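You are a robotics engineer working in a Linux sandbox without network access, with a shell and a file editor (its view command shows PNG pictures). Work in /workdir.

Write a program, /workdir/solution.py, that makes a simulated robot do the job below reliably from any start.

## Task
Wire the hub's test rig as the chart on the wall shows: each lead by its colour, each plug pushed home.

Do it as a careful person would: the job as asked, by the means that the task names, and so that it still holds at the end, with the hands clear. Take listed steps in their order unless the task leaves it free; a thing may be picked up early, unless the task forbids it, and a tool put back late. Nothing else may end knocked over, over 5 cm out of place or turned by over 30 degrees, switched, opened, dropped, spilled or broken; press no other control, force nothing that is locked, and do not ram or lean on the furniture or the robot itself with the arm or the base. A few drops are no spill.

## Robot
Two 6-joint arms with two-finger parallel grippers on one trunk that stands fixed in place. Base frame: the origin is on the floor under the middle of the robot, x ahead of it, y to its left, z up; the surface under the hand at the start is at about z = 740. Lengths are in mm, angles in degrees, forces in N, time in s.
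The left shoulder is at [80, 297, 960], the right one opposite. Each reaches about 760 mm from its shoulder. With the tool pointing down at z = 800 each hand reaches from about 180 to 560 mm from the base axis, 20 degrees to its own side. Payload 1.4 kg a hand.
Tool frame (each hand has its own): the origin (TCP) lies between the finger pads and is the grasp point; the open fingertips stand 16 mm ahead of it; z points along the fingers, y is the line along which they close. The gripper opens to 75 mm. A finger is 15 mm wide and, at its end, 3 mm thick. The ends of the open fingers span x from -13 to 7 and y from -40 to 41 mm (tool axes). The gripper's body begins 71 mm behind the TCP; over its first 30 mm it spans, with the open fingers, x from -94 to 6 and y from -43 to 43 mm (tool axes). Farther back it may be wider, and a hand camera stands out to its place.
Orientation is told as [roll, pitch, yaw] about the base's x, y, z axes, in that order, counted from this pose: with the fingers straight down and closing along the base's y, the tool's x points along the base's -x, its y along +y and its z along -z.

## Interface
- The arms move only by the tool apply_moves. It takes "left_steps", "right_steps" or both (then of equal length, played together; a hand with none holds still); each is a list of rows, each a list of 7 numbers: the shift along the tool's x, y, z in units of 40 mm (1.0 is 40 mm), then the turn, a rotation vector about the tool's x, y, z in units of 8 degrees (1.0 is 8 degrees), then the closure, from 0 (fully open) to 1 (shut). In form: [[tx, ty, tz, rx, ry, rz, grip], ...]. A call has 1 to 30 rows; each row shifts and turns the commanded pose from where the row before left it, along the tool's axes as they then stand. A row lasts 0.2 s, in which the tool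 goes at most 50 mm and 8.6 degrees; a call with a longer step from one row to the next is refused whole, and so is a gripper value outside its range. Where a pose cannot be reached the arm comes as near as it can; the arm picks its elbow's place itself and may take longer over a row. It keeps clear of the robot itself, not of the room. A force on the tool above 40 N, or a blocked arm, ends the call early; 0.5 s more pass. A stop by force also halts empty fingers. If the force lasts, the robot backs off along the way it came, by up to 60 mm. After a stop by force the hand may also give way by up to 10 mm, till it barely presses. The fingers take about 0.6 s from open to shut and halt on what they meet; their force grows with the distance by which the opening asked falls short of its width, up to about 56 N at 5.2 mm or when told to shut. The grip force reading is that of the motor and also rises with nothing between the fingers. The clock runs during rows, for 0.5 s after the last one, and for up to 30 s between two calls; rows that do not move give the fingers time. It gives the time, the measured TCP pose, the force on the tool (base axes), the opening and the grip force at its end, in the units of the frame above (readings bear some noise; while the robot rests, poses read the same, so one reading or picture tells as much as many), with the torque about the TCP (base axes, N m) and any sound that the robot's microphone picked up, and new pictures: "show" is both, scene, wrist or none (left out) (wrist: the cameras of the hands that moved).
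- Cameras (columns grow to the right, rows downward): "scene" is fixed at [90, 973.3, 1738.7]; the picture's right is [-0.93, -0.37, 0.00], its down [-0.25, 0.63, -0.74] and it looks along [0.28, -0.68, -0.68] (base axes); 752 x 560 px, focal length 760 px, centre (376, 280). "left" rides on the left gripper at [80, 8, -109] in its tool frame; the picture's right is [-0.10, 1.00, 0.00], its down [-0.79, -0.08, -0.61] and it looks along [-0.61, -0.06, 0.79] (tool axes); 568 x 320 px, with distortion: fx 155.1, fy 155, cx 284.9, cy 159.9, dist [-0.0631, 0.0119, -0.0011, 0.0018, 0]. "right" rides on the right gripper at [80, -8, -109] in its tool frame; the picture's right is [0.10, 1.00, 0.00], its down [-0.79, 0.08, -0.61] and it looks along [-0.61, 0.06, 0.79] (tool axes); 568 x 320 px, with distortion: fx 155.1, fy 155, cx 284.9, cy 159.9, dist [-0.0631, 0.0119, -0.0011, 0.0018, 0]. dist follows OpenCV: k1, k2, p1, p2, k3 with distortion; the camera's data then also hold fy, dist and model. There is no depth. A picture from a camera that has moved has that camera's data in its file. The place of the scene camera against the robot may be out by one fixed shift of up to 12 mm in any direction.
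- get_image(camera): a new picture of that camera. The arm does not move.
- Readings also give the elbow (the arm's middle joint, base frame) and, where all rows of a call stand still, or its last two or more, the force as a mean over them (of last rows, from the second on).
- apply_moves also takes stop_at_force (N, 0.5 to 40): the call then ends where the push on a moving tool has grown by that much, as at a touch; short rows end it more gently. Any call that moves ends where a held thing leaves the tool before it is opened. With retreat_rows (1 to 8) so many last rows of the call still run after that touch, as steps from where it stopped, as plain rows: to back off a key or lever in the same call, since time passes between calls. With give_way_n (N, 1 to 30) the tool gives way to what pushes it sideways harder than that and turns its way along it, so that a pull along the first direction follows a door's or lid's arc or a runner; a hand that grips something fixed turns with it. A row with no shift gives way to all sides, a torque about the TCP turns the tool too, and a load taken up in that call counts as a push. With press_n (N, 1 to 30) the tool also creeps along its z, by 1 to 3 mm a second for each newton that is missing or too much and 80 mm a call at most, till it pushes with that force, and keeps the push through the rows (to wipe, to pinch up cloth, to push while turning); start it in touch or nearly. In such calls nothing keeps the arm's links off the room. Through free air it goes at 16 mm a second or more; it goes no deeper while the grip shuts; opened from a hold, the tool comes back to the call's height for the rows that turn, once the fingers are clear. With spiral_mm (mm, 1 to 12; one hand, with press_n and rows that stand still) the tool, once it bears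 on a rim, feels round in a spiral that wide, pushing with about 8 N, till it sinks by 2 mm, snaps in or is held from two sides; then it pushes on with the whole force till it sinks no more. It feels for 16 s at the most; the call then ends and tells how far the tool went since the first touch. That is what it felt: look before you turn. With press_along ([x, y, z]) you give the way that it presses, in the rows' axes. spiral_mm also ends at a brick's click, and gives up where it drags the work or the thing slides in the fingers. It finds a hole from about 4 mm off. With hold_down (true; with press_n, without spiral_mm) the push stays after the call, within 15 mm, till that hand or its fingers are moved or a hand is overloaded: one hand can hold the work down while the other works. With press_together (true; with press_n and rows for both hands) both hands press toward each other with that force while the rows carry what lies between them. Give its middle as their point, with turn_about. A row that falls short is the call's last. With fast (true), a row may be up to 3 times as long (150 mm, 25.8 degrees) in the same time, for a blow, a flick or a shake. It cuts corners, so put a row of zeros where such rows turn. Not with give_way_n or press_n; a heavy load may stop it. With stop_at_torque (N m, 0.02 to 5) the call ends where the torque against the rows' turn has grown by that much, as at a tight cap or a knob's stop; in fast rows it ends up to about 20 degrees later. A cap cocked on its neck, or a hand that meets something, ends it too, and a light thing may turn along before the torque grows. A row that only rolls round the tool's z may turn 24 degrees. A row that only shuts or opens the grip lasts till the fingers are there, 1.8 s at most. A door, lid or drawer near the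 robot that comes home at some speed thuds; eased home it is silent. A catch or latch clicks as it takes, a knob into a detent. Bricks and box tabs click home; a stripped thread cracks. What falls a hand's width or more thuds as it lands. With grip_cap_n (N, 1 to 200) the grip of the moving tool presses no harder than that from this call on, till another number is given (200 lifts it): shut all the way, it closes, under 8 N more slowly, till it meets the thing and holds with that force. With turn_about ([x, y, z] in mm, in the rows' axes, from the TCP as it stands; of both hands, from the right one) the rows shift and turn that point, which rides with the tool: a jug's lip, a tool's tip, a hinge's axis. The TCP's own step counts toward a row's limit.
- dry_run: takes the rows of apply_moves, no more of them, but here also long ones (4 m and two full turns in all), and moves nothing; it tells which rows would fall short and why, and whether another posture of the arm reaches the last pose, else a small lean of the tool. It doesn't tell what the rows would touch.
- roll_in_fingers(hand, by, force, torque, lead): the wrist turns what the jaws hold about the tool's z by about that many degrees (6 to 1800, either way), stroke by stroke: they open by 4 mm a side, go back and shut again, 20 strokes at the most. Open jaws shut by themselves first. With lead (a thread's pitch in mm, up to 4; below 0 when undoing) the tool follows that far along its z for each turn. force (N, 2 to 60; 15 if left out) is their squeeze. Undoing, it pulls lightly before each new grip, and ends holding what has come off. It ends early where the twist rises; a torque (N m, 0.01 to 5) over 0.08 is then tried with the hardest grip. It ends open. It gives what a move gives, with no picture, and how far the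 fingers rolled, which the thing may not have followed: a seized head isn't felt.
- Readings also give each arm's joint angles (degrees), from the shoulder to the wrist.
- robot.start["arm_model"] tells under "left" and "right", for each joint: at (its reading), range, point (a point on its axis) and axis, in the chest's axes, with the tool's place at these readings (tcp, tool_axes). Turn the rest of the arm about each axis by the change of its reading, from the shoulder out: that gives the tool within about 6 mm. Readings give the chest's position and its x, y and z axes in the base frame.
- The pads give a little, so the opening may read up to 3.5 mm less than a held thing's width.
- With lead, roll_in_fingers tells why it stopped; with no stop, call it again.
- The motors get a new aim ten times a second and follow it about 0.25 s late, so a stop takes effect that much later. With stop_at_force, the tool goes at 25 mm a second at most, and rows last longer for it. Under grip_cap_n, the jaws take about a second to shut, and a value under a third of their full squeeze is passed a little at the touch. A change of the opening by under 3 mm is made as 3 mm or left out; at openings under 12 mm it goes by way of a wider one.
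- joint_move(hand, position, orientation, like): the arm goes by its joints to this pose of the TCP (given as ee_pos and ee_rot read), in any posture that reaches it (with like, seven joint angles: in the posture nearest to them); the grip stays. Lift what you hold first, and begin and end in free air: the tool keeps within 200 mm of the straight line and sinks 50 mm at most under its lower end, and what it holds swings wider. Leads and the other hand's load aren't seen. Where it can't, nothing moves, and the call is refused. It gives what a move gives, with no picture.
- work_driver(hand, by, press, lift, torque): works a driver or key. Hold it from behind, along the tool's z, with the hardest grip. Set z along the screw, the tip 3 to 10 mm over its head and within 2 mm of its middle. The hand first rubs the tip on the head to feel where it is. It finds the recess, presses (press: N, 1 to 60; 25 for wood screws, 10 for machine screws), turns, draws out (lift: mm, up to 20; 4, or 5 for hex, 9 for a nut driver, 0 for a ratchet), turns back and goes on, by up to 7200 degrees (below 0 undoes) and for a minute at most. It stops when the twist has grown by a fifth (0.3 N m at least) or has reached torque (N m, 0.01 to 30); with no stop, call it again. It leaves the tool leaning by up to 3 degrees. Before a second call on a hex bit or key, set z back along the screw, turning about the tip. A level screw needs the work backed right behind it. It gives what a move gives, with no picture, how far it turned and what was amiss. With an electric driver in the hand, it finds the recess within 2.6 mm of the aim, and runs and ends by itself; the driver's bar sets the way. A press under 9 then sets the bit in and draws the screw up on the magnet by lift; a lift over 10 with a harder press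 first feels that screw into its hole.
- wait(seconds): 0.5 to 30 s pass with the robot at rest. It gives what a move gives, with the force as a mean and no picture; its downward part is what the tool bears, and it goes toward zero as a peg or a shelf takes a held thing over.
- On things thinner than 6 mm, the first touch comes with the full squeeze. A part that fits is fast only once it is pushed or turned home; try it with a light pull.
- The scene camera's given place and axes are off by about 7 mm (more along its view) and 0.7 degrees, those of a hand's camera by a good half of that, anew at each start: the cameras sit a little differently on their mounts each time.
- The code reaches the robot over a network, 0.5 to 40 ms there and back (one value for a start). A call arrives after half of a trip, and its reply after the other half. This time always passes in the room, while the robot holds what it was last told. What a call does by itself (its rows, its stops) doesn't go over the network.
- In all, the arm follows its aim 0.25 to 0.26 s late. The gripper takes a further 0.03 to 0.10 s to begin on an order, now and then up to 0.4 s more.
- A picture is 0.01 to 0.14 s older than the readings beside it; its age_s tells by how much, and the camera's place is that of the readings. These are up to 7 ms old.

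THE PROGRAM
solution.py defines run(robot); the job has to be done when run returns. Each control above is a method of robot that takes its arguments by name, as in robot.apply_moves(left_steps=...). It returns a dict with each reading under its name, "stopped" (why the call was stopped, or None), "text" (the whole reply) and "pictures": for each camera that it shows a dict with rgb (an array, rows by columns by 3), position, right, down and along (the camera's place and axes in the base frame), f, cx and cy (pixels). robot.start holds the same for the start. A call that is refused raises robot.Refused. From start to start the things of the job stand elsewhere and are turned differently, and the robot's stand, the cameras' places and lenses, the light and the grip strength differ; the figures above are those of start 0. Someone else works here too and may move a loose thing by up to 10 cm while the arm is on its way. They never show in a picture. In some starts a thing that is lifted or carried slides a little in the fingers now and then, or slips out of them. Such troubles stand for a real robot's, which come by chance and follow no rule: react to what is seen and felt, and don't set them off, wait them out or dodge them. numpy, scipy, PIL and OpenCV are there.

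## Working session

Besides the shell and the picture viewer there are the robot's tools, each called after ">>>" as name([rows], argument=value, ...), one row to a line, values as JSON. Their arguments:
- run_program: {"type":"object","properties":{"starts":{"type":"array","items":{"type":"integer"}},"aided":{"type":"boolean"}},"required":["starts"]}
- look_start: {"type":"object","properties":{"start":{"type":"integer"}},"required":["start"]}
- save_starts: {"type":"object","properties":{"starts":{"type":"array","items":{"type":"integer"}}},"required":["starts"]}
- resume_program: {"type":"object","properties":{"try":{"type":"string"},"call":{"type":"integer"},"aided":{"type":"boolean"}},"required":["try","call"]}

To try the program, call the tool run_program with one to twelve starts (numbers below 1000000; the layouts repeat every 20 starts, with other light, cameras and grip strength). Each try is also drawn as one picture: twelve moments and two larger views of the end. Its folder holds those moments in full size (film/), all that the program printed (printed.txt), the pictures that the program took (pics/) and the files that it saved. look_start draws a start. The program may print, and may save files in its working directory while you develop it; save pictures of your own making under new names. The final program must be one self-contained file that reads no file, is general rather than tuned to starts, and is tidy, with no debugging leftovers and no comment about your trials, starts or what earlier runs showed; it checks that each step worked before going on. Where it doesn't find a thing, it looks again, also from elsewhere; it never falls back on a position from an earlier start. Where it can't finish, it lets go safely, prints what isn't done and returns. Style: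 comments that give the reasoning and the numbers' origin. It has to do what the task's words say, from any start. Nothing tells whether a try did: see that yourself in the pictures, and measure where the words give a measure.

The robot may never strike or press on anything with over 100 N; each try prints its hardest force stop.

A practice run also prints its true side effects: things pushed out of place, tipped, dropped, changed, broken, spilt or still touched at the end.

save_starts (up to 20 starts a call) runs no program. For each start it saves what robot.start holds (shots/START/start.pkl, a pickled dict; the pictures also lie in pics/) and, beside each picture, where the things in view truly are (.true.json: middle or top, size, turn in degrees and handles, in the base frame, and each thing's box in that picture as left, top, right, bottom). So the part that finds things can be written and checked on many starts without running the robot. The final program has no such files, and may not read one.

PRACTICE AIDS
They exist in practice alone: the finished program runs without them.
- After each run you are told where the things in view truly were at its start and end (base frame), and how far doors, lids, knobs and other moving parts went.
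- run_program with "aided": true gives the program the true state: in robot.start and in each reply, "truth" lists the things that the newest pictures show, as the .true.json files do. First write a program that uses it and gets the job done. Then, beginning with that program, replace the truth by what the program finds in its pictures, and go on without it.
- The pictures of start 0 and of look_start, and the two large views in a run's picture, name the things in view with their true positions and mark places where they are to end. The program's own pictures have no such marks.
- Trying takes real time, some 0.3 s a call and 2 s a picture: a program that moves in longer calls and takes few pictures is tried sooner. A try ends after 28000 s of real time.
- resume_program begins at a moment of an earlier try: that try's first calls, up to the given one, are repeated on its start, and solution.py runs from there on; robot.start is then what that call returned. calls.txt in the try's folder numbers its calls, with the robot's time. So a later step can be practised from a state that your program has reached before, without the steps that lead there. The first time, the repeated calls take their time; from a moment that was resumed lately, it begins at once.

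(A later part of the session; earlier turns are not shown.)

View /workdir/dev/a.png

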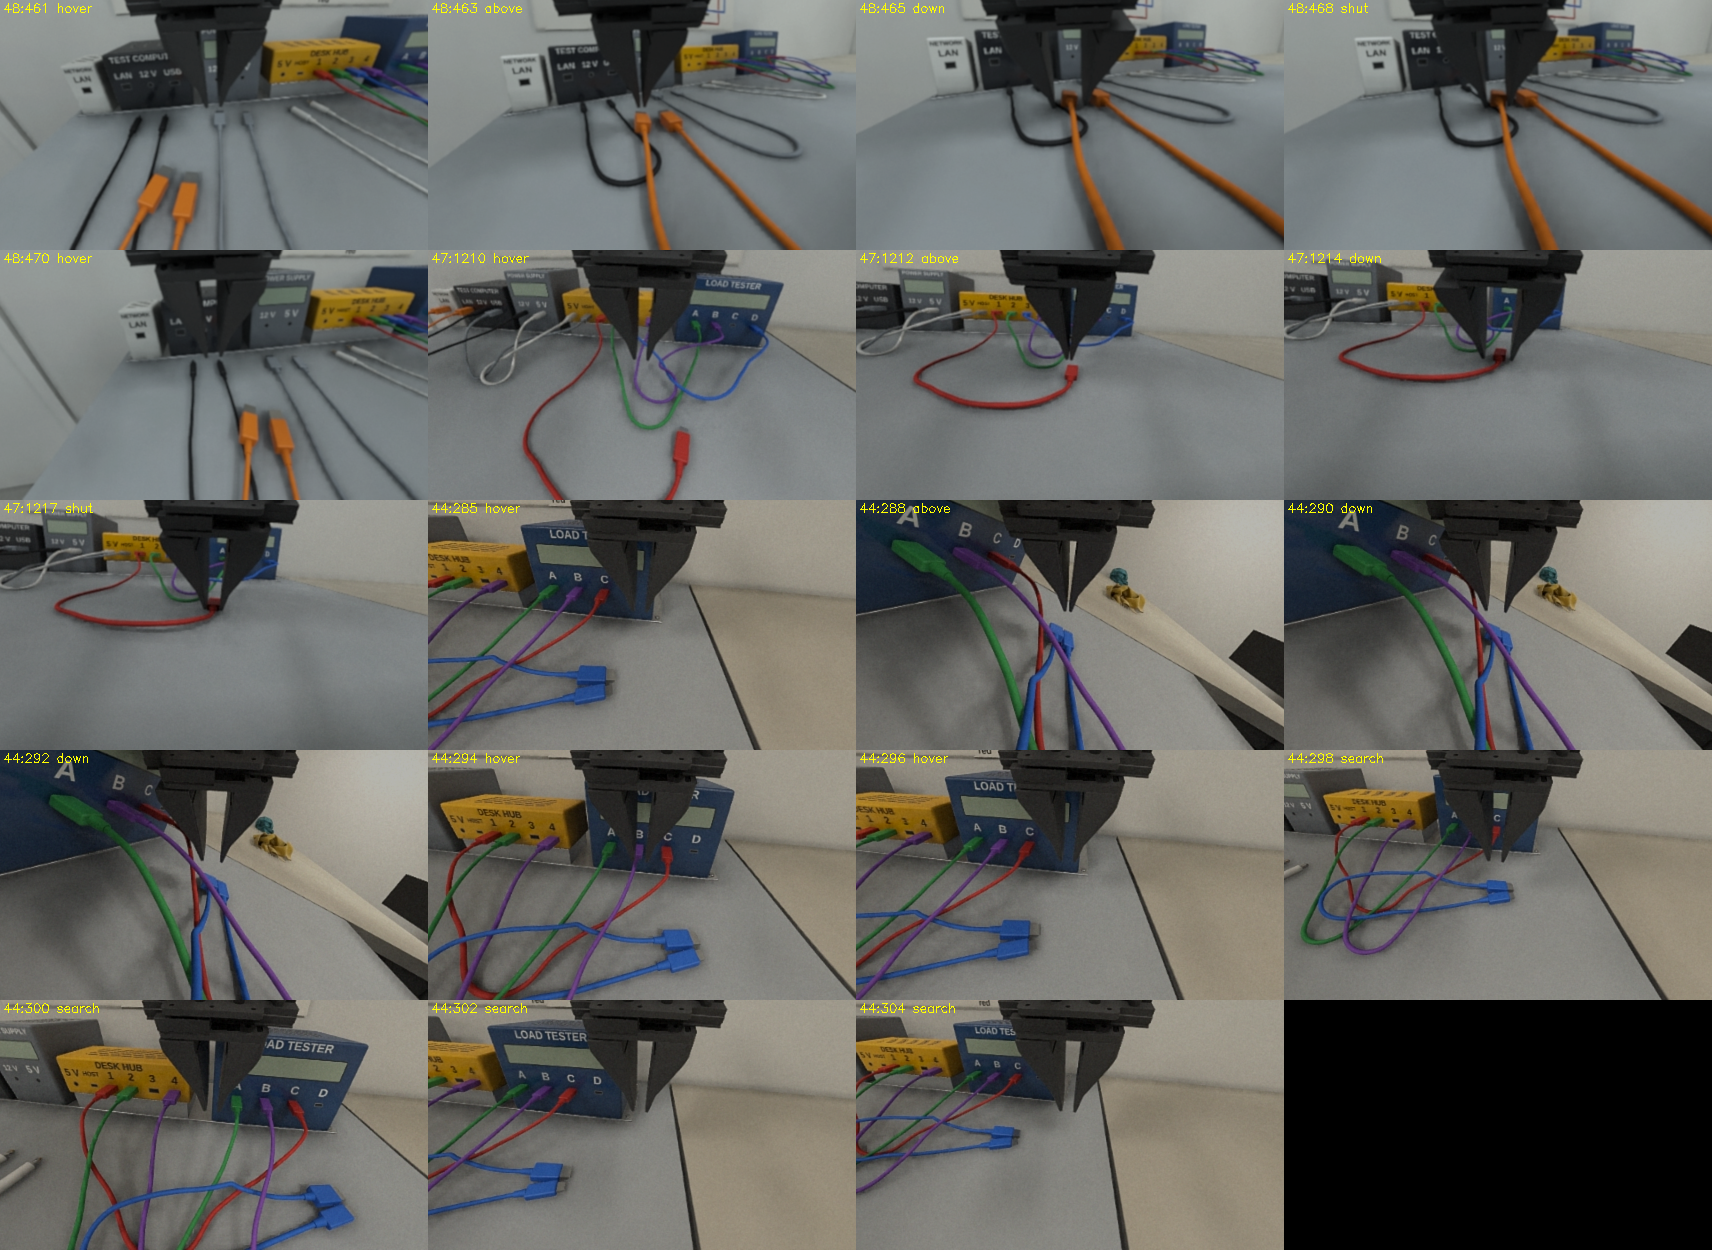

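```bash
cd /workdir; wc -l src/*.py; cat src/00*.py src/05_debug.py src/10_geometry.py 2>/dev/null | head -400
```

```text
     2 src/05_debug.py
   122 src/10_geometry.py
   240 src/20_rig.py
   316 src/30_arm.py
   167 src/40_plugs.py
   220 src/45_bench.py
   353 src/50_hand.py
   750 src/60_job.py
  2170 total
import sys; sys.path.insert(0,'/workdir/dev')   #DBG
from dbg import log, note, odd, record, truth, layout   #DBG
import copy
import itertools
from collections import Counter

import cv2
import numpy as np
from PIL import Image, ImageDraw, ImageFont
from scipy.optimize import least_squares, linear_sum_assignment
from scipy.spatial.transform import Rotation

# ------------------------------------------------------------------ geometry
# Poses are 4 x 4 matrices, lengths are mm and angles degrees. The "rig frame"
# has its origin in the middle of the first socket, x into the boxes' common
# front, y to the left and z up.

FINGERS_DOWN = np.diag([-1.0, 1.0, -1.0])


def pose(rotation=None, position=(0, 0, 0)):
    T = np.eye(4)
    T[:3, :3] = np.eye(3) if rotation is None else rotation
    T[:3, 3] = position
    return T


def turn(vector):
    """Rotation matrix of a rotation vector in degrees."""
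    return cv2.Rodrigues(np.radians(np.asarray(vector, float)))[0]


def turn_of(rotation):
    return Rotation.from_matrix(rotation[:3, :3]).as_rotvec(degrees=True)


def nudge(x):
    """The pose that shifts by x[:3] and turns by the rotation vector x[3:6]."""
    return pose(turn(x[3:6]), x[:3])


def nudge_of(T):
    return np.r_[T[:3, 3], turn_of(T)]


def shift(x=0.0, y=0.0, z=0.0):
    return pose(position=(x, y, z))


def inverse(T):
    return pose(T[:3, :3].T, -T[:3, :3].T @ T[:3, 3])


def carry(T, points):
    return np.asarray(points, float) @ T[:3, :3].T + T[:3, 3]


def euler(roll=0.0, pitch=0.0, yaw=0.0):
    return Rotation.from_euler("xyz", [roll, pitch, yaw], degrees=True).as_matrix()


def leaning(position, lean, yaw=0.0):
    """Tool pose with the fingers pointing down and `lean` degrees forward."""
    return pose(euler(0, -lean, yaw) @ FINGERS_DOWN, position)


def heading(T):
    """Which way a pose's x axis points, seen from above."""
    return np.degrees(np.arctan2(T[1, 0], T[0, 0]))


def blur(image, sigma):
    return cv2.GaussianBlur(image, (0, 0), sigma)


def grid(*axes):
    return np.array(list(itertools.product(*axes)), float)


class View:
    """A picture together with its lens and the pose T of its camera."""

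    def __init__(self, picture):
        self.rgb = picture["rgb"].astype(np.float32)
        self.grey = self.rgb @ np.float32([0.4, 0.45, 0.15])
        self.focal = np.array([picture["f"], picture.get("fy", picture["f"])], float)
        self.centre = np.array([picture["cx"], picture["cy"]], float)
        self.dist = np.array(picture.get("dist", np.zeros(5)), float)
        axes = np.array([picture[k] for k in ("right", "down", "along")], float).T
        self.told = pose(Rotation.from_matrix(axes).as_matrix(), picture["position"])
        self.T = self.told

    def project(self, points, T=None):
        """Pixels of points; those behind or far beside the lens land far outside."""
        T = self.T if T is None else T
        q = (np.asarray(points, float) - T[:3, 3]) @ T[:3, :3]
        depth = np.maximum(q[..., 2], 1e-3)
        x, y = np.clip(q[..., 0] / depth, -4, 4), np.clip(q[..., 1] / depth, -4, 4)
        k1, k2, p1, p2, k3 = self.dist
        r2 = x * x + y * y
        k = 1 + r2 * (k1 + r2 * (k2 + r2 * k3))
        u = x * k + 2 * p1 * x * y + p2 * (r2 + 2 * x * x)
        v = y * k + 2 * p2 * x * y + p1 * (r2 + 2 * y * y)
        return np.stack([u, v], -1) * self.focal + self.centre

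    def rays(self, pixels):
        matrix = np.array([[self.focal[0], 0, self.centre[0]], [0, self.focal[1], self.centre[1]], [0, 0, 1]])
        flat = cv2.undistortPoints(np.asarray(pixels, float).reshape(-1, 1, 2), matrix, self.dist)[:, 0]
        return np.c_[flat, np.ones(len(flat))] @ self.T[:3, :3].T

    def on_level(self, pixels, z):
        rays = self.rays(pixels)
        return self.T[:3, 3] + rays * ((z - self.T[2, 3]) / rays[:, 2])[:, None]

    def inside(self, pixels, margin=2):
        size = np.array(self.grey.shape[::-1])
        return np.all((pixels > margin) & (pixels < size - 1 - margin), axis=-1)

    @staticmethod
    def sample(image, pixels):
        pixels = pixels.astype(np.float32)
        return cv2.remap(image, pixels[..., 0], pixels[..., 1], cv2.INTER_LINEAR, borderMode=cv2.BORDER_REPLICATE)
```

```bash
cd /workdir; cat src/30_arm.py
```

```text
# ------------------------------------------------------------------ the arms

JOINTS = [0, 1, 3, 4, 5, 6]   # of the seven angles that are told, the third is a dummy

# A finger's cross sections in the tool frame, measured from its outline in the
# hand cameras: z, x of its far edge, x of its near edge, thickness at each.
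FINGER = [(16, -7.2, 6.2, 2.5, 3.1), (-13, -27.3, 7.6, 4.0, 7.4), (-35, -40.1, 7.6, 8.0, 16.5),
          (-71, -94.0, 7.6, 10.0, 30.0)]


def finger_pieces(gap, sections=3):
    """Both fingers as convex pieces of eight corners each."""
    pieces = []
    for side in (1, -1):
        rings = [[(far, side * (gap / 2 + 0.7), z), (near, side * (gap / 2 + 0.7), z),
                  (near, side * (gap / 2 + thick), z), (far, side * (gap / 2 + thin), z)]
                 for z, far, near, thin, thick in FINGER[:sections]]
        pieces += [np.array(a + b) for a, b in zip(rings, rings[1:])]
    return pieces


def finger_outline(view, gap, mount):
    """Points on the fingers' outline (tool frame) and its outward direction in the picture."""
    points, outward = [], []
    for piece in finger_pieces(gap):
        pixels = view.project(piece, mount)
        hull = cv2.convexHull(pixels.astype(np.float32), returnPoints=False)[:, 0]
        for a, b in zip(hull, np.roll(hull, -1)):
            if piece[a, 2] != piece[b, 2] or piece[a, 2] == FINGER[0][0]:   # no cut between two pieces
                along = pixels[b] - pixels[a]
                count = max(1, int(np.linalg.norm(along) / 3))
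                points += [piece[a] + (piece[b] - piece[a]) * (k + 0.5) / count for k in range(count)]
                outward += [np.array([along[1], -along[0]]) / np.linalg.norm(along)] * count
    return np.array(points), np.array(outward)


class Chain:
    """An arm's kinematics as the motors see it, in the base frame."""

    def __init__(self, start, side):
        model = start["arm_model"][side]
        chest = pose(np.array(start["chest axes"], float).T, start["chest position"])
        self.zero = np.array(model["at"])[JOINTS]
        self.limits = np.array(model["range"])[JOINTS]
        self.points = carry(chest, np.array(model["point"])[JOINTS])
        axes = np.array(model["axis"])[JOINTS] @ chest[:3, :3].T
        self.axes = axes / np.linalg.norm(axes, axis=1, keepdims=True)
        self.tool = chest @ pose(Rotation.from_matrix(np.array(model["tool_axes"]).T).as_matrix(), model["tcp"])

    def forward(self, q):
        """The tool's pose, and its Jacobian in mm and degrees for each degree."""
        T, axes, points = np.eye(4), [], []
        for axis, point, angle in zip(self.axes, self.points, q - self.zero):
            axes.append(T[:3, :3] @ axis)
            points.append(carry(T, point))
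            R = turn(axis * angle)
            T = T @ pose(R, point - R @ point)
        T = T @ self.tool
        return T, np.vstack([np.radians(np.cross(axes, T[:3, 3] - np.array(points))).T, np.transpose(axes)])

    def solve(self, goal, q):
        """Joint angles near q that put the tool at goal, or None."""
        q = np.array(q, float)
        for _ in range(40):
            T, J = self.forward(q)
            error = np.r_[goal[:3, 3] - T[:3, 3], turn_of(goal[:3, :3] @ T[:3, :3].T)]
            if np.abs(error).max() < 0.01:
                return q
            step = np.linalg.lstsq(J, error, rcond=None)[0]
            q += step / max(1, np.abs(step).max() / 15)
        return None


class Arm:
    """One arm with its hand camera. Poses going in and out are true poses in the rig frame.

    The motors' readings are off by some degrees, so a Kalman filter keeps
    estimating 18 numbers from each picture of the rig: the joints' offsets,
    the camera's seat on the hand and the rig's place before the robot.
    """

    # How far a joint's command must lead it before it moves (measured on slow sweeps).
    LAG = np.array([0.3, 0.85, 0.45, 0.7, 0.4, 0.4])
    # The joints are springs: 80 and, in the wrist, 10 N m to the radian (from force readings against their lag).
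    STIFFNESS = np.array([80e3, 80e3, 80e3, 10e3, 10e3, 10e3])
    WRIST_PITCH = np.eye(6)[3]

    def __init__(self, robot, side, finder, rig):
        self.robot, self.side, self.finder = robot, side, finder
        self.chain = Chain(robot.start, side)
        self.reading = robot.start
        self.command = self.told()
        self.opening = 75.0
        self.heard = ""
        self.rows = []
        self.bound_for = self.angles()
        self.seat = inverse(self.told()) @ View(robot.start["pictures"][side]).told
        self.rig = rig
        self.state = np.zeros(18)
        self.doubt = np.diag(np.r_[1, 1, 1, 3, 1, 4, 4, 4, 4, 0.4, 0.4, 0.4, 15, 15, 8, 0.3, 0.3, 1] ** 2)
        self.last_look = self.angles()

    # --- where the hand is

    def told(self):
        return pose(euler(*self.reading[self.side + "_ee_rot"]) @ FINGERS_DOWN, self.reading[self.side + "_ee_pos"])

    def angles(self):
        """The motors' angles; the pose is told more finely than they are."""
        coarse = np.array(self.reading[self.side + "_joint angles"])[JOINTS]
        fine = self.chain.solve(self.told(), coarse)
        return coarse if fine is None else fine

    def tool(self, q=None, state=None):
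        q = self.angles() if q is None else q
        state = self.state if state is None else state
        return inverse(self.rig @ nudge(state[12:])) @ self.chain.forward(q + state[:6])[0]

    def mount(self, state=None):
        return self.seat @ nudge((self.state if state is None else state)[6:12])

    def rig_pose(self):
        return self.rig @ nudge(self.state[12:])

    def angles_for(self, goal, near=None):
        near = self.chain.zero * [0, 1, 1, 1, 1, 0] if near is None else near
        q = self.chain.solve(self.rig_pose() @ goal, near + self.state[:6])
        return None if q is None else q - self.state[:6]

    def reaches(self, *goals):
        """Whether the arm takes all these poses with room to spare, in its joints and from the robot's stand."""
        for goal in goals:
            # Dry runs show the stand to bar the camera within 190 and the fingers within 230 mm.
            places = carry(self.rig_pose() @ goal, [self.seat[:3, 3], (0, 0, 0)])
            if np.any((places[:, 0] < (197, 237)) & (places[:, 2] < 880)):
                return False
            q = self.angles_for(goal)
            if q is None or np.any(q < self.chain.limits[:, 0] + [5, 5, 30, 5, 5, 5]):   # nor with a straight elbow
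                return False
            if np.any(q > self.chain.limits[:, 1] - 5):
                return False
        return True

    def rates(self, q, point):
        """How a point of the tool moves with each joint, in mm to the degree."""
        here = carry(self.tool(q), point)
        return np.transpose([(carry(self.tool(q + 0.01 * e), point) - here) / 0.01 for e in np.eye(6)])

    def lead(self, q, point, force):
        """How far each joint's command must lead it to press with this force at a point of the tool."""
        return np.degrees(np.degrees(self.rates(q, point).T @ np.array(force, float)) / self.STIFFNESS)

    def gap(self):
        return self.reading[self.side + "_opening"]

    def force(self):
        return np.array(self.reading.get(self.side + "_mean force", self.reading[self.side + "_wrist_force"]))

    def look(self, tag=''):
        """End the moves, take a picture and learn from it. Its `fixed` tells whether the rig was seen."""
        self.go()
        view = View(self.robot.get_image(camera=self.side)["pictures"][self.side])
        q = self.angles()
        # Play and sag in the joints change with every move, the more the longer it is.
        wander = 0.1 + 0.008 * np.minimum(np.abs(q - self.last_look), 30)
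        self.doubt[:6, :6] += np.diag(wander ** 2)
        self.last_look = q
        for _ in range(2):
            guess = self.tool(q) @ self.mount()
            H = np.transpose([nudge_of(inverse(guess) @ self.tool(q, x) @ self.mount(x)) / 0.01
                              for x in self.state + 0.01 * np.eye(18)])
            expected = H @ self.doubt @ H.T
            view.T = guess
            information = self.finder.locate(view, expected)
            view.fixed = information is not None
            if not view.fixed:
                break
            correction = nudge_of(inverse(guess) @ view.T)
            linear = np.abs(correction[3:]).max() < 1   # a longer step has to be taken again from where it ends
            self.learn(H, correction, information if linear else np.zeros((6, 6)))
            if linear:
                break
        view.tool = view.T @ inverse(self.mount())
        view.gap = self.gap()
        note(self, view, tag)   #DBG
        return view

    def learn(self, H, correction, information):
        """Kalman update: a fit with this information has moved H @ state by `correction`."""
        expected = H @ self.doubt @ H.T
        gain = self.doubt @ H.T @ np.linalg.inv(expected)
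        self.state = self.state + gain @ correction
        doubt = self.doubt - gain @ (expected - np.linalg.inv(np.linalg.inv(expected) + information)) @ gain.T
        self.doubt = (doubt + doubt.T) / 2

    def find_fingers(self, groups):
        """Learn the camera's seat from the fingers' outline. Each group holds views with one opening.

        The fingers are darker than nearly all that passes behind them, so the
        brightest value of each pixel leaves them alone on a light ground.
        """
        view = groups[0][0]
        images = [blur(np.max([v.grey for v in group], 0), 0.7) for group in groups]
        gaps = [group[0].gap for group in groups]
        H = np.eye(18)[6:12]
        whiten = np.linalg.inv(np.linalg.cholesky(H @ self.doubt @ H.T))
        start = self.mount()

        def contrast(offset):
            total = 0.0
            for image, (points, outward) in zip(images, outlines):
                pixels = view.project(points, start @ nudge(offset))[None]
                total += (view.sample(image, pixels + 1.5 * outward) - view.sample(image, pixels - 1.5 * outward)).sum()
            return total

        outlines = [finger_outline(view, gap, start) for gap in gaps]
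        grid = np.arange(-12.0, 12.1, 1.5)
        x = max((np.array([a, b, c, 0, 0, 0]) for a in grid for b in grid for c in (-7, 0, 7)), key=contrast)
        for reach in (4, 3, 2, 2):
            steps = np.arange(-reach, reach + 0.01, 0.25)
            edges = []
            for image, gap in zip(images, gaps):
                points, outward = finger_outline(view, gap, start @ nudge(x))
                pixels = view.project(points, start @ nudge(x))
                profile = view.sample(image, pixels[:, None] + outward[:, None] * steps[:, None])
                rise = np.gradient(cv2.GaussianBlur(profile, (9, 1), 2), axis=1)
                edges.append((points, outward, pixels + outward * steps[rise.argmax(1), None]))
            points, outward, pixels = (np.concatenate(part) for part in zip(*edges))

            def misfit(x):
                return np.r_[((view.project(points, start @ nudge(x)) - pixels) * outward).sum(1) / 0.5, whiten @ x]

            fit = least_squares(misfit, x, loss="soft_l1")
            x = fit.x
        if np.median(np.abs(fit.fun[:-6])) > 1:
            return False
        self.learn(H, x, fit.jac[:-6].T @ fit.jac[:-6])
        return True

    # --- moving: rows are gathered, and played by go() or look()

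    def send(self, posture, step=45.0):
        """Add rows, of at most `step` mm and 8 degrees, that take the motors' command to this posture."""
        goal = self.chain.forward(posture)[0]
        way, spin = goal[:3, 3] - self.command[:3, 3], turn_of(inverse(self.command) @ goal)
        count = int(max(1, np.ceil(np.linalg.norm(way) / step), np.ceil(np.linalg.norm(spin) / 8)))
        for k in range(count):
            axes = self.command[:3, :3] @ turn(spin * k / count)
            self.rows.append([*(axes.T @ way / count / 40), *(spin / count / 8), 1 - self.opening / 75])
        self.command = goal

    def pause(self, rows=1):
        self.rows += [[0.0] * 6 + [1 - self.opening / 75]] * rows

    def grip(self, opening):
        self.opening = opening
        self.pause(2)

    def move(self, *goals, step=45.0):
        """Go through these poses, leading each joint by its lag."""
        for goal in goals:
            q, aim = self.bound_for, self.angles_for(goal)
            if aim is None:
                continue
            aim = np.clip(aim, *(self.chain.limits + [4, -4]).T)
            if abs(aim[5] - q[5]) > 90:   # the shorter way round might run into the wrist's stop
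                halfway = pose(self.tool((q + aim) / 2)[:3, :3], (self.tool(q)[:3, 3] + goal[:3, 3]) / 2)
                between = self.angles_for(halfway, (q + aim) / 2)
                self.send((q + aim) / 2 if between is None else between, step)
            self.send(aim + self.LAG * np.clip((aim - q) / 0.3, -1, 1), step)
            self.bound_for = aim

    def travel(self, goal, height=32.0, step=45.0):
        """Go to a pose by way of a height that clears the plugs and their cords."""
        ends = (self.tool(self.bound_for), goal)
        self.move(*[shift(z=height - T[2, 3]) @ T for T in ends if T[2, 3] < height - 8], goal, step=step)

    def go(self, **options):
        """Play the rows. Returns whether all of them ran."""
        rows, self.rows = np.array(self.rows).tolist(), []
        whole = True
        while rows and whole:
            self.reading = self.robot.apply_moves(**{self.side + "_steps": rows[:30]}, **options)
            self.heard += self.reading.get("heard", "")
            rows = rows[30:]
            whole = not self.reading["stopped"] and "out of reach" not in self.reading["text"]
        if not whole:
            log("halt", self.side, odd(self.reading))   #DBG
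            self.regain()
        self.bound_for = self.angles()
        return whole

    def regain(self):
        """After a halt the commanded pose is unknown; a joint move to where the tool stands sets it anew."""
        self.command = self.told()
        try:
            self.reading = self.robot.joint_move(hand=self.side, position=self.reading[self.side + "_ee_pos"],
                                                 orientation=self.reading[self.side + "_ee_rot"],
                                                 like=self.reading[self.side + "_joint angles"])
        except self.robot.Refused as refusal:
            print("The %s arm goes on from its measured pose: %s" % (self.side, refusal))

    def commanded(self):
        q = self.chain.solve(self.command, self.angles())
        return self.angles() if q is None else q

    def held_back(self):
        """Whether something keeps the tool from its command; by itself it stays under 12 mm from it sideways."""
        return np.linalg.norm((self.command - self.told())[:2, 3]) > 22

    def strain(self):
        """How far the command leads the wrist's joints beyond their friction, as it must against a taut cord."""
        lead = self.commanded() - self.angles()
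        return (lead - np.clip(lead, -self.LAG, self.LAG)) * [0, 0, 0, 1, 1, 1]
```

```bash
cd /workdir; cat src/20_rig.py src/40_plugs.py
```

```text
# ------------------------------------------------------------------- the rig
# The rig's make: five boxes screwed to one plate, their fronts flush and all
# sockets in one row. The numbers were measured from close pictures (good to
# 0.2 mm); "s" is the distance to the right of the first socket, so y = -s.

BENCH_HEIGHT = 740.0   # over the floor, as the robot's description gives it
BENCH = -47.4   # the bench top lies this far under the row of sockets

SOCKETS = {     # name: (s, the kind of plug that it takes)
    "network LAN": (0, "network"), "computer LAN": (60, "network"),
    "computer 12 V": (96, "round"), "computer USB": (132, "wide"),
    "supply 12 V": (196, "round"), "supply 5 V": (236, "round"),
    "hub 5 V": (302, "round"), "hub HOST": (332, "narrow"),
    "hub 1": (362, "wide"), "hub 2": (392, "wide"), "hub 3": (422, "wide"), "hub 4": (452, "wide"),
    "tester A": (533, "narrow"), "tester B": (569, "narrow"),
    "tester C": (605, "narrow"), "tester D": (641, "narrow"),
}
MOUTHS = {"network": (13.2, 9.4), "round": (6.2, 6.2), "wide": (13.0, 5.4), "narrow": (9.2, 3.4)}
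FRONTS = [      # left, right, bottom, top, grey of the paint, grey of the print
    (-22, 24, -43, 38, 180, 35), (41, 152, -43, 49, 46, 200), (172, 260, -43, 78, 85, 205),
    (283.5, 470, -15, 39, 118, 35), (503, 669, -43, 79, 60, 205),
]
DISPLAYS = [(180.2, 254.0, 34.1, 57.9), (520.0, 653.5, 34.1, 57.9)]
LABELS = [      # text, middle (s, z), width, height
    ("NETWORK", 0.23, 31.46, 39.6, 5.7), ("LAN", 0.58, 17.61, 23.8, 8.6),
    ("TEST COMPUTER", 96.87, 41.47, 97.4, 8.4), ("LAN", 60.37, 17.63, 23.9, 8.7),
    ("12 V", 96.34, 17.84, 25.1, 8.7), ("USB", 131.98, 17.78, 24.3, 8.8),
    ("POWER SUPPLY", 217.45, 71.51, 78.0, 7.1), ("12 V", 196.28, 17.69, 25.1, 8.7),
    ("5 V", 236.11, 17.61, 23.3, 11.0), ("DESK HUB", 376.93, 31.52, 67.0, 9.3),
    ("5 V", 302.0, 17.64, 23.4, 10.9), ("HOST", 332.1, 17.64, 25.2, 6.5),
    ("1", 360.79, 17.6, 5.3, 10.9), ("2", 391.49, 17.71, 7.9, 10.9),
    ("3", 421.54, 17.67, 7.7, 10.9), ("4", 451.59, 17.53, 9.1, 11.1),
    ("LOAD TESTER", 586.41, 71.49, 90.3, 9.5), ("A", 532.5, 17.42, 10.9, 11.2),
    ("B", 568.62, 17.67, 9.6, 10.9), ("C", 604.49, 17.71, 10.0, 11.0), ("D", 640.58, 17.66, 9.6, 10.8),
]
HUB = (15, -377, 20)   # the middle of what shows of the hub from above and before it
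STRIP = (-70.0, 720.0, -60.0, 120.0)   # the part of the front plane that is looked at


def draw_front():
    """The rig's front as a grey drawing, 4 pixels to the mm."""
    image = np.full((int(4 * (STRIP[3] - STRIP[2])), int(4 * (STRIP[1] - STRIP[0]))), 120, np.float32)
    s = STRIP[0] + (np.arange(image.shape[1]) + 0.5) / 4
    z = STRIP[3] - (np.arange(image.shape[0]) + 0.5) / 4

    def paint(cover, grey):
        image[:] += np.clip(cover, 0, 1) * (grey - image)

    def box(left, right, bottom, top):
        across = np.clip(4 * np.minimum(s - left, right - s) + 0.5, 0, 1)
        return np.outer(np.clip(4 * np.minimum(z - bottom, top - z) + 0.5, 0, 1), across)

    for *edges, grey, _ in FRONTS:
        paint(box(*edges), grey)
    for left, right, bottom, top in DISPLAYS:
        paint(box(left - 1, right + 1, bottom - 1, top + 1), 35)
        paint(box(left, right, bottom, top), 133)
    for at, kind in SOCKETS.values():
        for rim, grey in ((0.9, 105), (0, 35)):
            w, h = np.array(MOUTHS[kind]) / 2 + rim
            disc = 4 * (w - np.hypot(s - at, z[:, None])) + 0.5
            paint(disc if kind == "round" else box(at - w, at + w, -h, h), grey)
    font = ImageFont.load_default(100)
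    for text, at, level, width, height in LABELS:
        sheet = Image.new("L", (1100, 160))
        ImageDraw.Draw(sheet).text((20, 10), text, 255, font, stroke_width=3)
        word = np.asarray(sheet.crop(sheet.getbbox()), np.float32) / 255
        u = ((s - at) / width + 0.5) * word.shape[1] + 9.5
        v = ((level - z) / height + 0.5) * word.shape[0] + 9.5
        cover = View.sample(blur(np.pad(word, 10), 2), np.stack(np.meshgrid(u, v), -1))
        paint(cover, next(f[5] for f in FRONTS if f[0] < at < f[1]))
    return image


def landmarks():
    """Small patches of the front (left, right, bottom, top) that fix a camera well."""
    patches = []
    for _, at, level, width, height in LABELS:
        pieces = max(1, round(width / 30))
        cuts = at + np.linspace(-1, 1, pieces + 1) * (width / 2 + (4 if width < 12 else 1.5))
        patches += [(a, b, level - height / 2 - 2, level + height / 2 + 2) for a, b in zip(cuts, cuts[1:])]
    for left, right, bottom, top in DISPLAYS:
        patches += [(left - 4, left + 12, bottom - 4, top + 4), (right - 12, right + 4, bottom - 4, top + 4)]
    return patches


class RigFinder:
    """Finds where a camera is from the print on the rig's front.

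    The picture is redrawn as the front would look from straight ahead if the
    camera's guessed pose were right. Where patches of the drawing turn up in
    it tells how the pose has to be corrected; this is done from coarse to fine.
    """

    def __init__(self):
        self.drawing = draw_front()
        self.scaled = {}
        self.fine = landmarks()
        self.coarse = [(-22, 24, -10, 38), (41, 152, -10, 49), (172, 260, -10, 78), (283, 365, -15, 39),
                       (345, 410, -15, 39), (385, 470, -15, 39), (503, 590, -10, 79), (582, 669, -10, 79)]

    def _scale(self, mm):
        if mm not in self.scaled:
            s = np.arange(STRIP[0], STRIP[1], mm)
            z = np.arange(STRIP[3], STRIP[2], -mm)
            S, Z = np.meshgrid(s, z)
            pixels = np.stack([4 * (S - STRIP[0]) - 0.5, 4 * (STRIP[3] - Z) - 0.5], -1)
            self.scaled[mm] = np.stack([0 * S, -S, Z], -1), View.sample(blur(self.drawing, 4 * mm), pixels)
        return self.scaled[mm]

    def matches(self, view, patches, mm, reach, least):
        """For each patch that is found: its place on the rig, its pixel and its likeness."""
        plane, drawing = self._scale(mm)
        pixels = view.project(plane)
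        seen = view.inside(pixels)
        strip = view.sample(view.grey, pixels)
        places, found, likeness = [], [], []
        pad = int(reach / mm)
        for left, right, bottom, top in patches:
            u0, u1 = int((left - STRIP[0]) / mm), int((right - STRIP[0]) / mm) + 2
            v0, v1 = int((STRIP[3] - top) / mm), int((STRIP[3] - bottom) / mm) + 2
            a, b = max(u0 - pad, 0), max(v0 - pad, 0)
            if not seen[b:v1 + pad, a:u1 + pad].any():
                continue
            score = cv2.matchTemplate(strip[b:v1 + pad, a:u1 + pad], drawing[v0:v1, u0:u1], cv2.TM_CCOEFF_NORMED)
            _, best, _, (i, j) = cv2.minMaxLoc(score)
            if best < least or not (0 < i < score.shape[1] - 1 and 0 < j < score.shape[0] - 1):
                continue
            if not seen[b + j:b + j + v1 - v0, a + i:a + i + u1 - u0].all():
                continue
            across, down = peak(score[j, i - 1:i + 2]), peak(score[j - 1:j + 2, i])
            middle = plane[(v0 + v1) // 2, (u0 + u1) // 2]
            places.append(middle)
            found.append(middle - mm * np.array([0, a + i + across - u0, b + j + down - v0]))
            likeness.append(best)
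        return np.reshape(places, (-1, 3)), view.project(np.reshape(found, (-1, 3))), np.array(likeness)

    def locate(self, view, doubt):
        """Correct view.T, whose error (a nudge) has the covariance `doubt`.

        Returns the information matrix of what was seen, or None, with view.T
        left as it was, if too few landmarks agree.
        """
        guess = view.T
        whiten = np.linalg.inv(np.linalg.cholesky(doubt))
        stages = [(self.fine, 1.0, 8, 0.6, 1.0), (self.fine, 0.6, 3, 0.7, 0.2)]
        if np.trace(doubt[:3, :3]) > 6 ** 2:
            stages = [(self.coarse, 2.0, 50, 0.5, 3.0), (self.coarse, 2.0, 20, 0.5, 2.0)] + stages[:1] + stages
        for patches, mm, reach, least, noise in stages:
            places, pixels, _ = self.matches(view, patches, mm, reach, least)
            if len(places) < 2:
                view.T = guess
                return None
            start = view.T

            def misfit(x):
                error = (view.project(places, start @ nudge(x)) - pixels) / noise
                error /= (1 + (error ** 2).sum(1, keepdims=True) / 4) ** 0.35   # lets wrong matches count little
                return np.r_[error.ravel(), whiten @ nudge_of(inverse(guess) @ start @ nudge(x))]

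            fit = least_squares(misfit, np.zeros(6), x_scale=[1, 1, 1, 0.2, 0.2, 0.2], method="lm")
            view.T = start @ nudge(fit.x)
        agree = np.linalg.norm(view.project(places) - pixels, axis=1) < 0.5
        view.landmarks = int(agree.sum())
        if agree.sum() < 6 or agree.mean() < 0.6:
            view.T = guess
            return None
        seen = fit.jac[:-6][np.repeat(agree, 2)]
        return seen.T @ seen

    def mouth_likeness(self, view, socket):
        """How well a picture shows this socket's empty mouth (1 at best), or None where it is out of sight."""
        s, kind = SOCKETS[socket]
        plane, drawing = self._scale(0.6)
        w, h = np.array(MOUTHS[kind]) / 2 + 3.5
        u0, u1 = int((s - w - STRIP[0]) / 0.6), int((s + w - STRIP[0]) / 0.6) + 2
        v0, v1 = int((STRIP[3] - h) / 0.6), int((STRIP[3] + h) / 0.6) + 2
        pixels = view.project(plane[v0 - 1:v1 + 1, u0 - 1:u1 + 1])
        if not view.inside(pixels).all() or view.sample(hand_mask(view), pixels).max() > 0.1:
            return None
        return cv2.matchTemplate(view.sample(view.grey, pixels), drawing[v0:v1, u0:u1], cv2.TM_CCOEFF_NORMED).max()

    def discover(self, view):
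        """Find view.T for a camera that faces the rig from some 300 mm. Returns whether it was found.

        The hub, the one large yellow thing with that print, gives the first guess.
        """
        hue, colour, light = cv2.split(cv2.cvtColor(blur(view.rgb, 1).astype(np.uint8), cv2.COLOR_RGB2HSV))
        yellow = (hue > 14) & (hue < 34) & (colour > 120) & (light > 50)
        _, _, stats, middles = cv2.connectedComponentsWithStats(yellow.astype(np.uint8))
        for blob in 1 + np.argsort(-stats[1:, cv2.CC_STAT_AREA])[:4]:
            view.T = view.told
            ray = view.rays(middles[blob])[0]
            for distance in (300, 250, 360, 420) if ray[0] > 0.3 else ():
                view.T = pose(view.told[:3, :3], np.array(HUB) - ray * distance / ray[0])
                if self.locate(view, np.diag([40, 40, 40, 5, 5, 5]) ** 2) is not None and view.landmarks >= 9:
                    return True
        return False


def peak(three):
    """Where a parabola through three neighbouring values peaks."""
    return 0.5 * (three[0] - three[2]) / min(three[0] - 2 * three[1] + three[2], -1e-9)


# ------------------------------------------------------------------ the chart
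# It hangs on the wall behind the rig and draws the five boxes with a stub under
# each socket, in the colour of the lead that belongs there.

WALL = 155.0   # behind the fronts
STUBS = np.array([39.5, 93, 125, 157, 214, 249, 308, 335, 361.5, 388, 415, 441.5, 513.5, 545.5, 577.5, 609.5])   # s
STUB_LEVEL = 275.0
# Each lead's ink, as the logarithm of its red, green and blue over the paper's. The leads are done in this
# order: those with a wide span lie close to the rig, which leaves the most room for those that wait behind.
LEADS = {"red": (-0.17, -1.09, -1.15), "green": (-1.06, -0.35, -0.84), "purple": (-0.51, -0.89, -0.18),
         "blue": (-1.12, -0.64, -0.05), "orange": (0.01, -0.48, -1.12), "grey": (-0.38, -0.34, -0.27),
         "white": (0.09, 0.10, 0.12), "black": (-1.35, -1.34, -1.30)}


def read_chart(view):
    """Each lead's two sockets, the left one first, or None where the picture leaves a doubt."""
    image = np.log(blur(view.rgb, 0.8) + 4)

    def inks_at(s, z):
        return view.sample(image, view.project(np.stack(np.broadcast_arrays(WALL, -s, z), -1)))

    paper = np.percentile(inks_at(np.arange(20, 630, 3.0), np.arange(180, 250, 3.0)[:, None]), 70, axis=(0, 1))
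    # The camera's pose is good to some 10 mm here, so the row of stubs is tried with its ends and its level shifted.
    left, right, up = grid(range(-20, 21, 2), range(-20, 21, 2), range(-15, 16, 3)).T[..., None]
    inks = inks_at(STUBS + left + (right - left) * (STUBS - STUBS[0]) / np.ptp(STUBS), STUB_LEVEL + up) - paper
    misfits = np.linalg.norm(inks[:, :, None] - np.array(list(LEADS.values())), axis=3)
    # The right one of these rows shows each ink twice.
    best = min(misfits, key=lambda misfit: np.tile(misfit, 2)[linear_sum_assignment(np.tile(misfit, 2))].sum())
    read_chart.best, read_chart.inks = best, inks[(misfits == best).all((1, 2)).argmax()]   #DBG
    chart = {colour: tuple(name for name, ink in zip(SOCKETS, best.argmin(1)) if ink == k)
             for k, colour in enumerate(LEADS)}
    makes = (["network", "network"], ["round", "round"], ["narrow", "wide"])
    fitting = all(sorted(SOCKETS[name][1] for name in pair) in makes for pair in chart.values())
    return chart if fitting and best.min(1).max() < 0.45 else None   # two inks lie 0.57 apart or more

# ----------------------------------------------------------------- the plugs
# A plug's frame has its origin in the middle of the shoulder where the metal
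# tip leaves the body, x towards the tip and z up as the plug lies.


class Plug:
    """One make of plug: body and tip as (length, width, height), and the cone that takes the cord."""

    def __init__(self, body, tip, cone, round_=False):
        self.body, self.tip, self.cone, self.round = body, tip, cone, round_
        length, wide, narrow = cone
        self.parts = [prism(0, tip[0], tip[1:], tip[1:], round_),
                      prism(-body[0], 0, body[1:], body[1:], round_),
                      prism(-body[0] - length, -body[0], (narrow, narrow), (wide, wide), True)]


def prism(back, front, back_size, front_size, round_):
    """The faces of a box or cone along x, as quadrilaterals with their outward normals."""
    if round_:
        angles = np.arange(10) * np.pi / 5
        ring = 0.51 * np.c_[np.cos(angles), np.sin(angles)]
    else:
        ring = 0.5 * np.array([(1, 1), (-1, 1), (-1, -1), (1, -1)])
    n = len(ring)
    a, b = np.c_[np.full(n, back), ring * back_size], np.c_[np.full(n, front), ring * front_size]
    faces = [(a[k], a[(k + 1) % n], b[(k + 1) % n], b[k]) for k in range(n)]
    for k in range(n // 2 - 1):
        corners = [k, k + 1, n - 2 - k, n - 1 - k]
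        faces += [b[corners], a[corners[::-1]]]
    faces = np.array(faces)
    normals = np.cross(faces[:, 2] - faces[:, 0], faces[:, 3] - faces[:, 1])
    return faces, normals / np.linalg.norm(normals, axis=1, keepdims=True)


PLUGS = {
    "wide": Plug((25.5, 15.6, 7.6), (7.7, 12, 4.5), (12, 7.5, 4.2)),
    "narrow": Plug((25.5, 12.2, 6.3), (4.8, 8.3, 2.6), (12, 6.3, 4.2)),
    "round": Plug((25.7, 9.6, 9.6), (8, 4.6, 4.6), (12, 7.5, 4.2), True),
    "network": Plug((25.5, 13.7, 11.8), (10.4, 12.4, 7.2), (12, 7.5, 4.2)),
}
ON_SIDE = {kind: Plug(*[(length, height, width) for length, width, height in (plug.body, plug.tip)], plug.cone)
           for kind, plug in PLUGS.items() if not plug.round}


def edge_ramps(corners, pixels):
    """For polygons (..., corner, 2), clockwise on the screen: how much of each pixel lies within each edge."""
    along = np.roll(corners, -1, axis=-2) - corners
    inward = np.stack([along[..., 1], -along[..., 0]], -1) / (np.linalg.norm(along, axis=-1, keepdims=True) + 1e-9)
    depth = inward.astype(np.float32) @ pixels.T - (inward * corners).sum(-1, keepdims=True).astype(np.float32)
    return np.clip(depth + 0.5, 0, 1)


class Patch:
    """The part of a picture round a plug, and how well a pose of the plug explains it.

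    The plug is drawn as layers whose colours are left free (so light and
    reflections need not be known); the best colours follow by least squares.
    """

    def __init__(self, view, plug, T, margin=6):
        self.view = view
        outline = view.project(carry(T, np.concatenate([faces.reshape(-1, 3) for faces, _ in plug.parts])))
        self.low = np.maximum(np.floor(outline.min(0)).astype(int) - margin, 0)
        high = np.minimum(np.ceil(outline.max(0)).astype(int) + margin + 1, view.grey.shape[::-1])
        self.usable = bool(np.all(high - self.low > 2 * margin) and np.all(high - self.low < 200))
        if not self.usable:
            return
        self.shape = tuple((high - self.low)[::-1])
        self.pixels = np.stack(np.meshgrid(*map(np.arange, self.shape[::-1])), -1).reshape(-1, 2).astype(np.float32)
        self.image = blur(view.rgb[self.low[1]:high[1], self.low[0]:high[0]], 0.5).reshape(-1, 3)
        self.fingers = np.zeros(len(self.pixels), np.float32)
        for piece in finger_pieces(view.gap, 4):
            hull = cv2.convexHull(view.project(carry(view.tool, piece)).astype(np.float32), clockwise=True)[:, 0]
            self.fingers = np.maximum(self.fingers, edge_ramps(hull - self.low, self.pixels).min(0))
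        cover = 1 - self.layers(plug, T)[:, :, -1]
        distance = cv2.distanceTransform((cover < 0.5).astype(np.uint8), cv2.DIST_L2, 3).ravel()
        hidden = cv2.dilate(self.fingers.reshape(self.shape), np.ones((3, 3))).ravel()
        self.used = np.flatnonzero((distance <= margin) & (hidden < 0.5))
        self.usable = len(self.used) > 100
        self.weight = np.ones(len(self.used), np.float32)
        self.place = (self.pixels[self.used] - self.pixels[self.used].mean(0)) / 20 if self.usable else None

    def layers(self, plug, T):
        """Cover and shading of tip, body and cone, and what is left of the background."""
        eye = carry(inverse(T), self.view.T[:3, 3])
        free = np.ones(len(self.pixels), np.float32)
        drawn = np.zeros((3, 4, len(self.pixels)), np.float32)
        order = (0, 1, 2) if eye[0] > 0 else (2, 1, 0) if eye[0] < -plug.body[0] else (1, 0, 2)
        for k in order:
            faces, normals = plug.parts[k]
            facing = ((eye - faces[:, 0]) * normals).sum(1) > 0
            ramps = edge_ramps(self.view.project(carry(T, faces[facing])) - self.low, self.pixels)
            cover = np.maximum(ramps[:, 0] + ramps[:, 2] - 1, 0) * np.maximum(ramps[:, 1] + ramps[:, 3] - 1, 0)
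            drawn[k] = np.c_[np.ones(facing.sum()), normals[facing]].T.astype(np.float32) @ cover * free
            free = np.maximum(free - drawn[k, 0], 0)
        stack = np.vstack([drawn[0, [0, 2]], drawn[1], drawn[2, [0, 2, 3]], free])
        return blur(np.ascontiguousarray(stack.T).reshape(*self.shape, -1), 0.85)

    def basis(self, plug, T):
        layers = self.layers(plug, T)
        free = layers[:, :, -1]
        shade = [(free * blur(1 - free, sigma)).ravel()[self.used] for sigma in (2.0, 4.5)]   # its shadow
        layers = layers.reshape(len(self.pixels), -1)[self.used]
        return np.c_[layers, layers[:, -1:] * self.place, np.transpose(shade)]

    def explain(self, plug, T):
        """Fit the colours for this pose and weigh the pixels anew. Returns the weighted error."""
        basis, image = self.basis(plug, T), self.image[self.used]
        for _ in range(2):
            weighted = basis * self.weight[:, None]
            self.solver = np.linalg.inv(weighted.T @ weighted + 0.03 * np.eye(basis.shape[1])) @ weighted.T
            self.colours = self.solver @ (image * self.weight[:, None])
            error = image - basis @ self.colours
            # Hue is far steadier than brightness, so each mix of the colours counts by its own scatter.
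            felt = error * self.weight[:, None]
            self.scatter = felt.T @ felt / (self.weight ** 2).sum() + np.eye(3)
            self.whiten = np.linalg.inv(np.linalg.cholesky(4 * self.scatter)).T.astype(np.float32)
            self.weight = 1 / np.sqrt(1 + ((error @ self.whiten) ** 2).sum(1) / 3)
        self.weighted, self.model = weighted, basis @ self.colours
        return (error * self.weight[:, None] @ self.whiten).ravel()

    def change(self, plug, T):
        """How the drawing changes with another pose, beyond what other colours could do."""
        delta = (self.basis(plug, T) @ self.colours - self.model) * self.weight[:, None]
        return ((delta - self.weighted @ (self.solver @ delta)) @ self.whiten).ravel()


def fit_plug(views, plug, T, belief, rounds=8):
    """The pose near T that explains the views best, and its covariance; belief(T) adds whitened misfits."""
    steps = np.diag([0.2, 0.2, 0.2, 0.5, 0.5, 0.5])
    for k in range(rounds):
        if k % 3 == 0:
            patches = [p for p in (Patch(view, plug, T, 8 if k == 0 else 6) for view in views) if p.usable]
        misfit = np.concatenate([p.explain(plug, T) / 2 for p in patches] + [-belief(T)])
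        J = np.transpose([np.concatenate([p.change(plug, T @ nudge(d)) / 2 for p in patches]
                                         + [belief(T @ nudge(d)) - belief(T)]) / d.sum() for d in steps])
        doubt = np.linalg.inv(J.T @ J)
        step = doubt @ J.T @ misfit
        T = T @ nudge(1.3 * step)
        if np.abs(step / steps.diagonal()).max() < 0.1:
            break
    return T, doubt, patches


def near(guess, sigmas):
    return lambda T: nudge_of(inverse(guess) @ T) / np.array(sigmas, float)


def lying_at(plug, x, y, yaw):
    return pose(euler(yaw=yaw), (x, y, BENCH + plug.body[2] / 2))


def fit_lying(views, plug, place):
    """How much of the views a plug leaves unexplained that lies flat near this place, and its best place."""
    start = lying_at(plug, *place)
    T, _, patches = fit_plug(views, plug, start, near(start, (10, 10, 0.1, 0.3, 0.3, 10)), 12)
    return np.mean([np.linalg.slogdet(p.scatter)[1] for p in patches] or [99]), place_of(T)


def fit_free(views, plug, place):
    """A plug's pose when it need not lie flat: its place, how far its middle is raised, its roll and its pitch."""
    start = lying_at(plug, *place)
    T = fit_plug(views, plug, start, near(start, (10, 10, 8, 0.3 if plug.round else 25, 15, 10)), 12)[0]
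    half = plug.body[0] / 2
    x, y, z = carry(T, [-half, 0, 0])
    return behind(np.array([x, y, heading(T)]), -half), z - start[2, 3], *turn_of(inverse(start) @ T)[:2]
```

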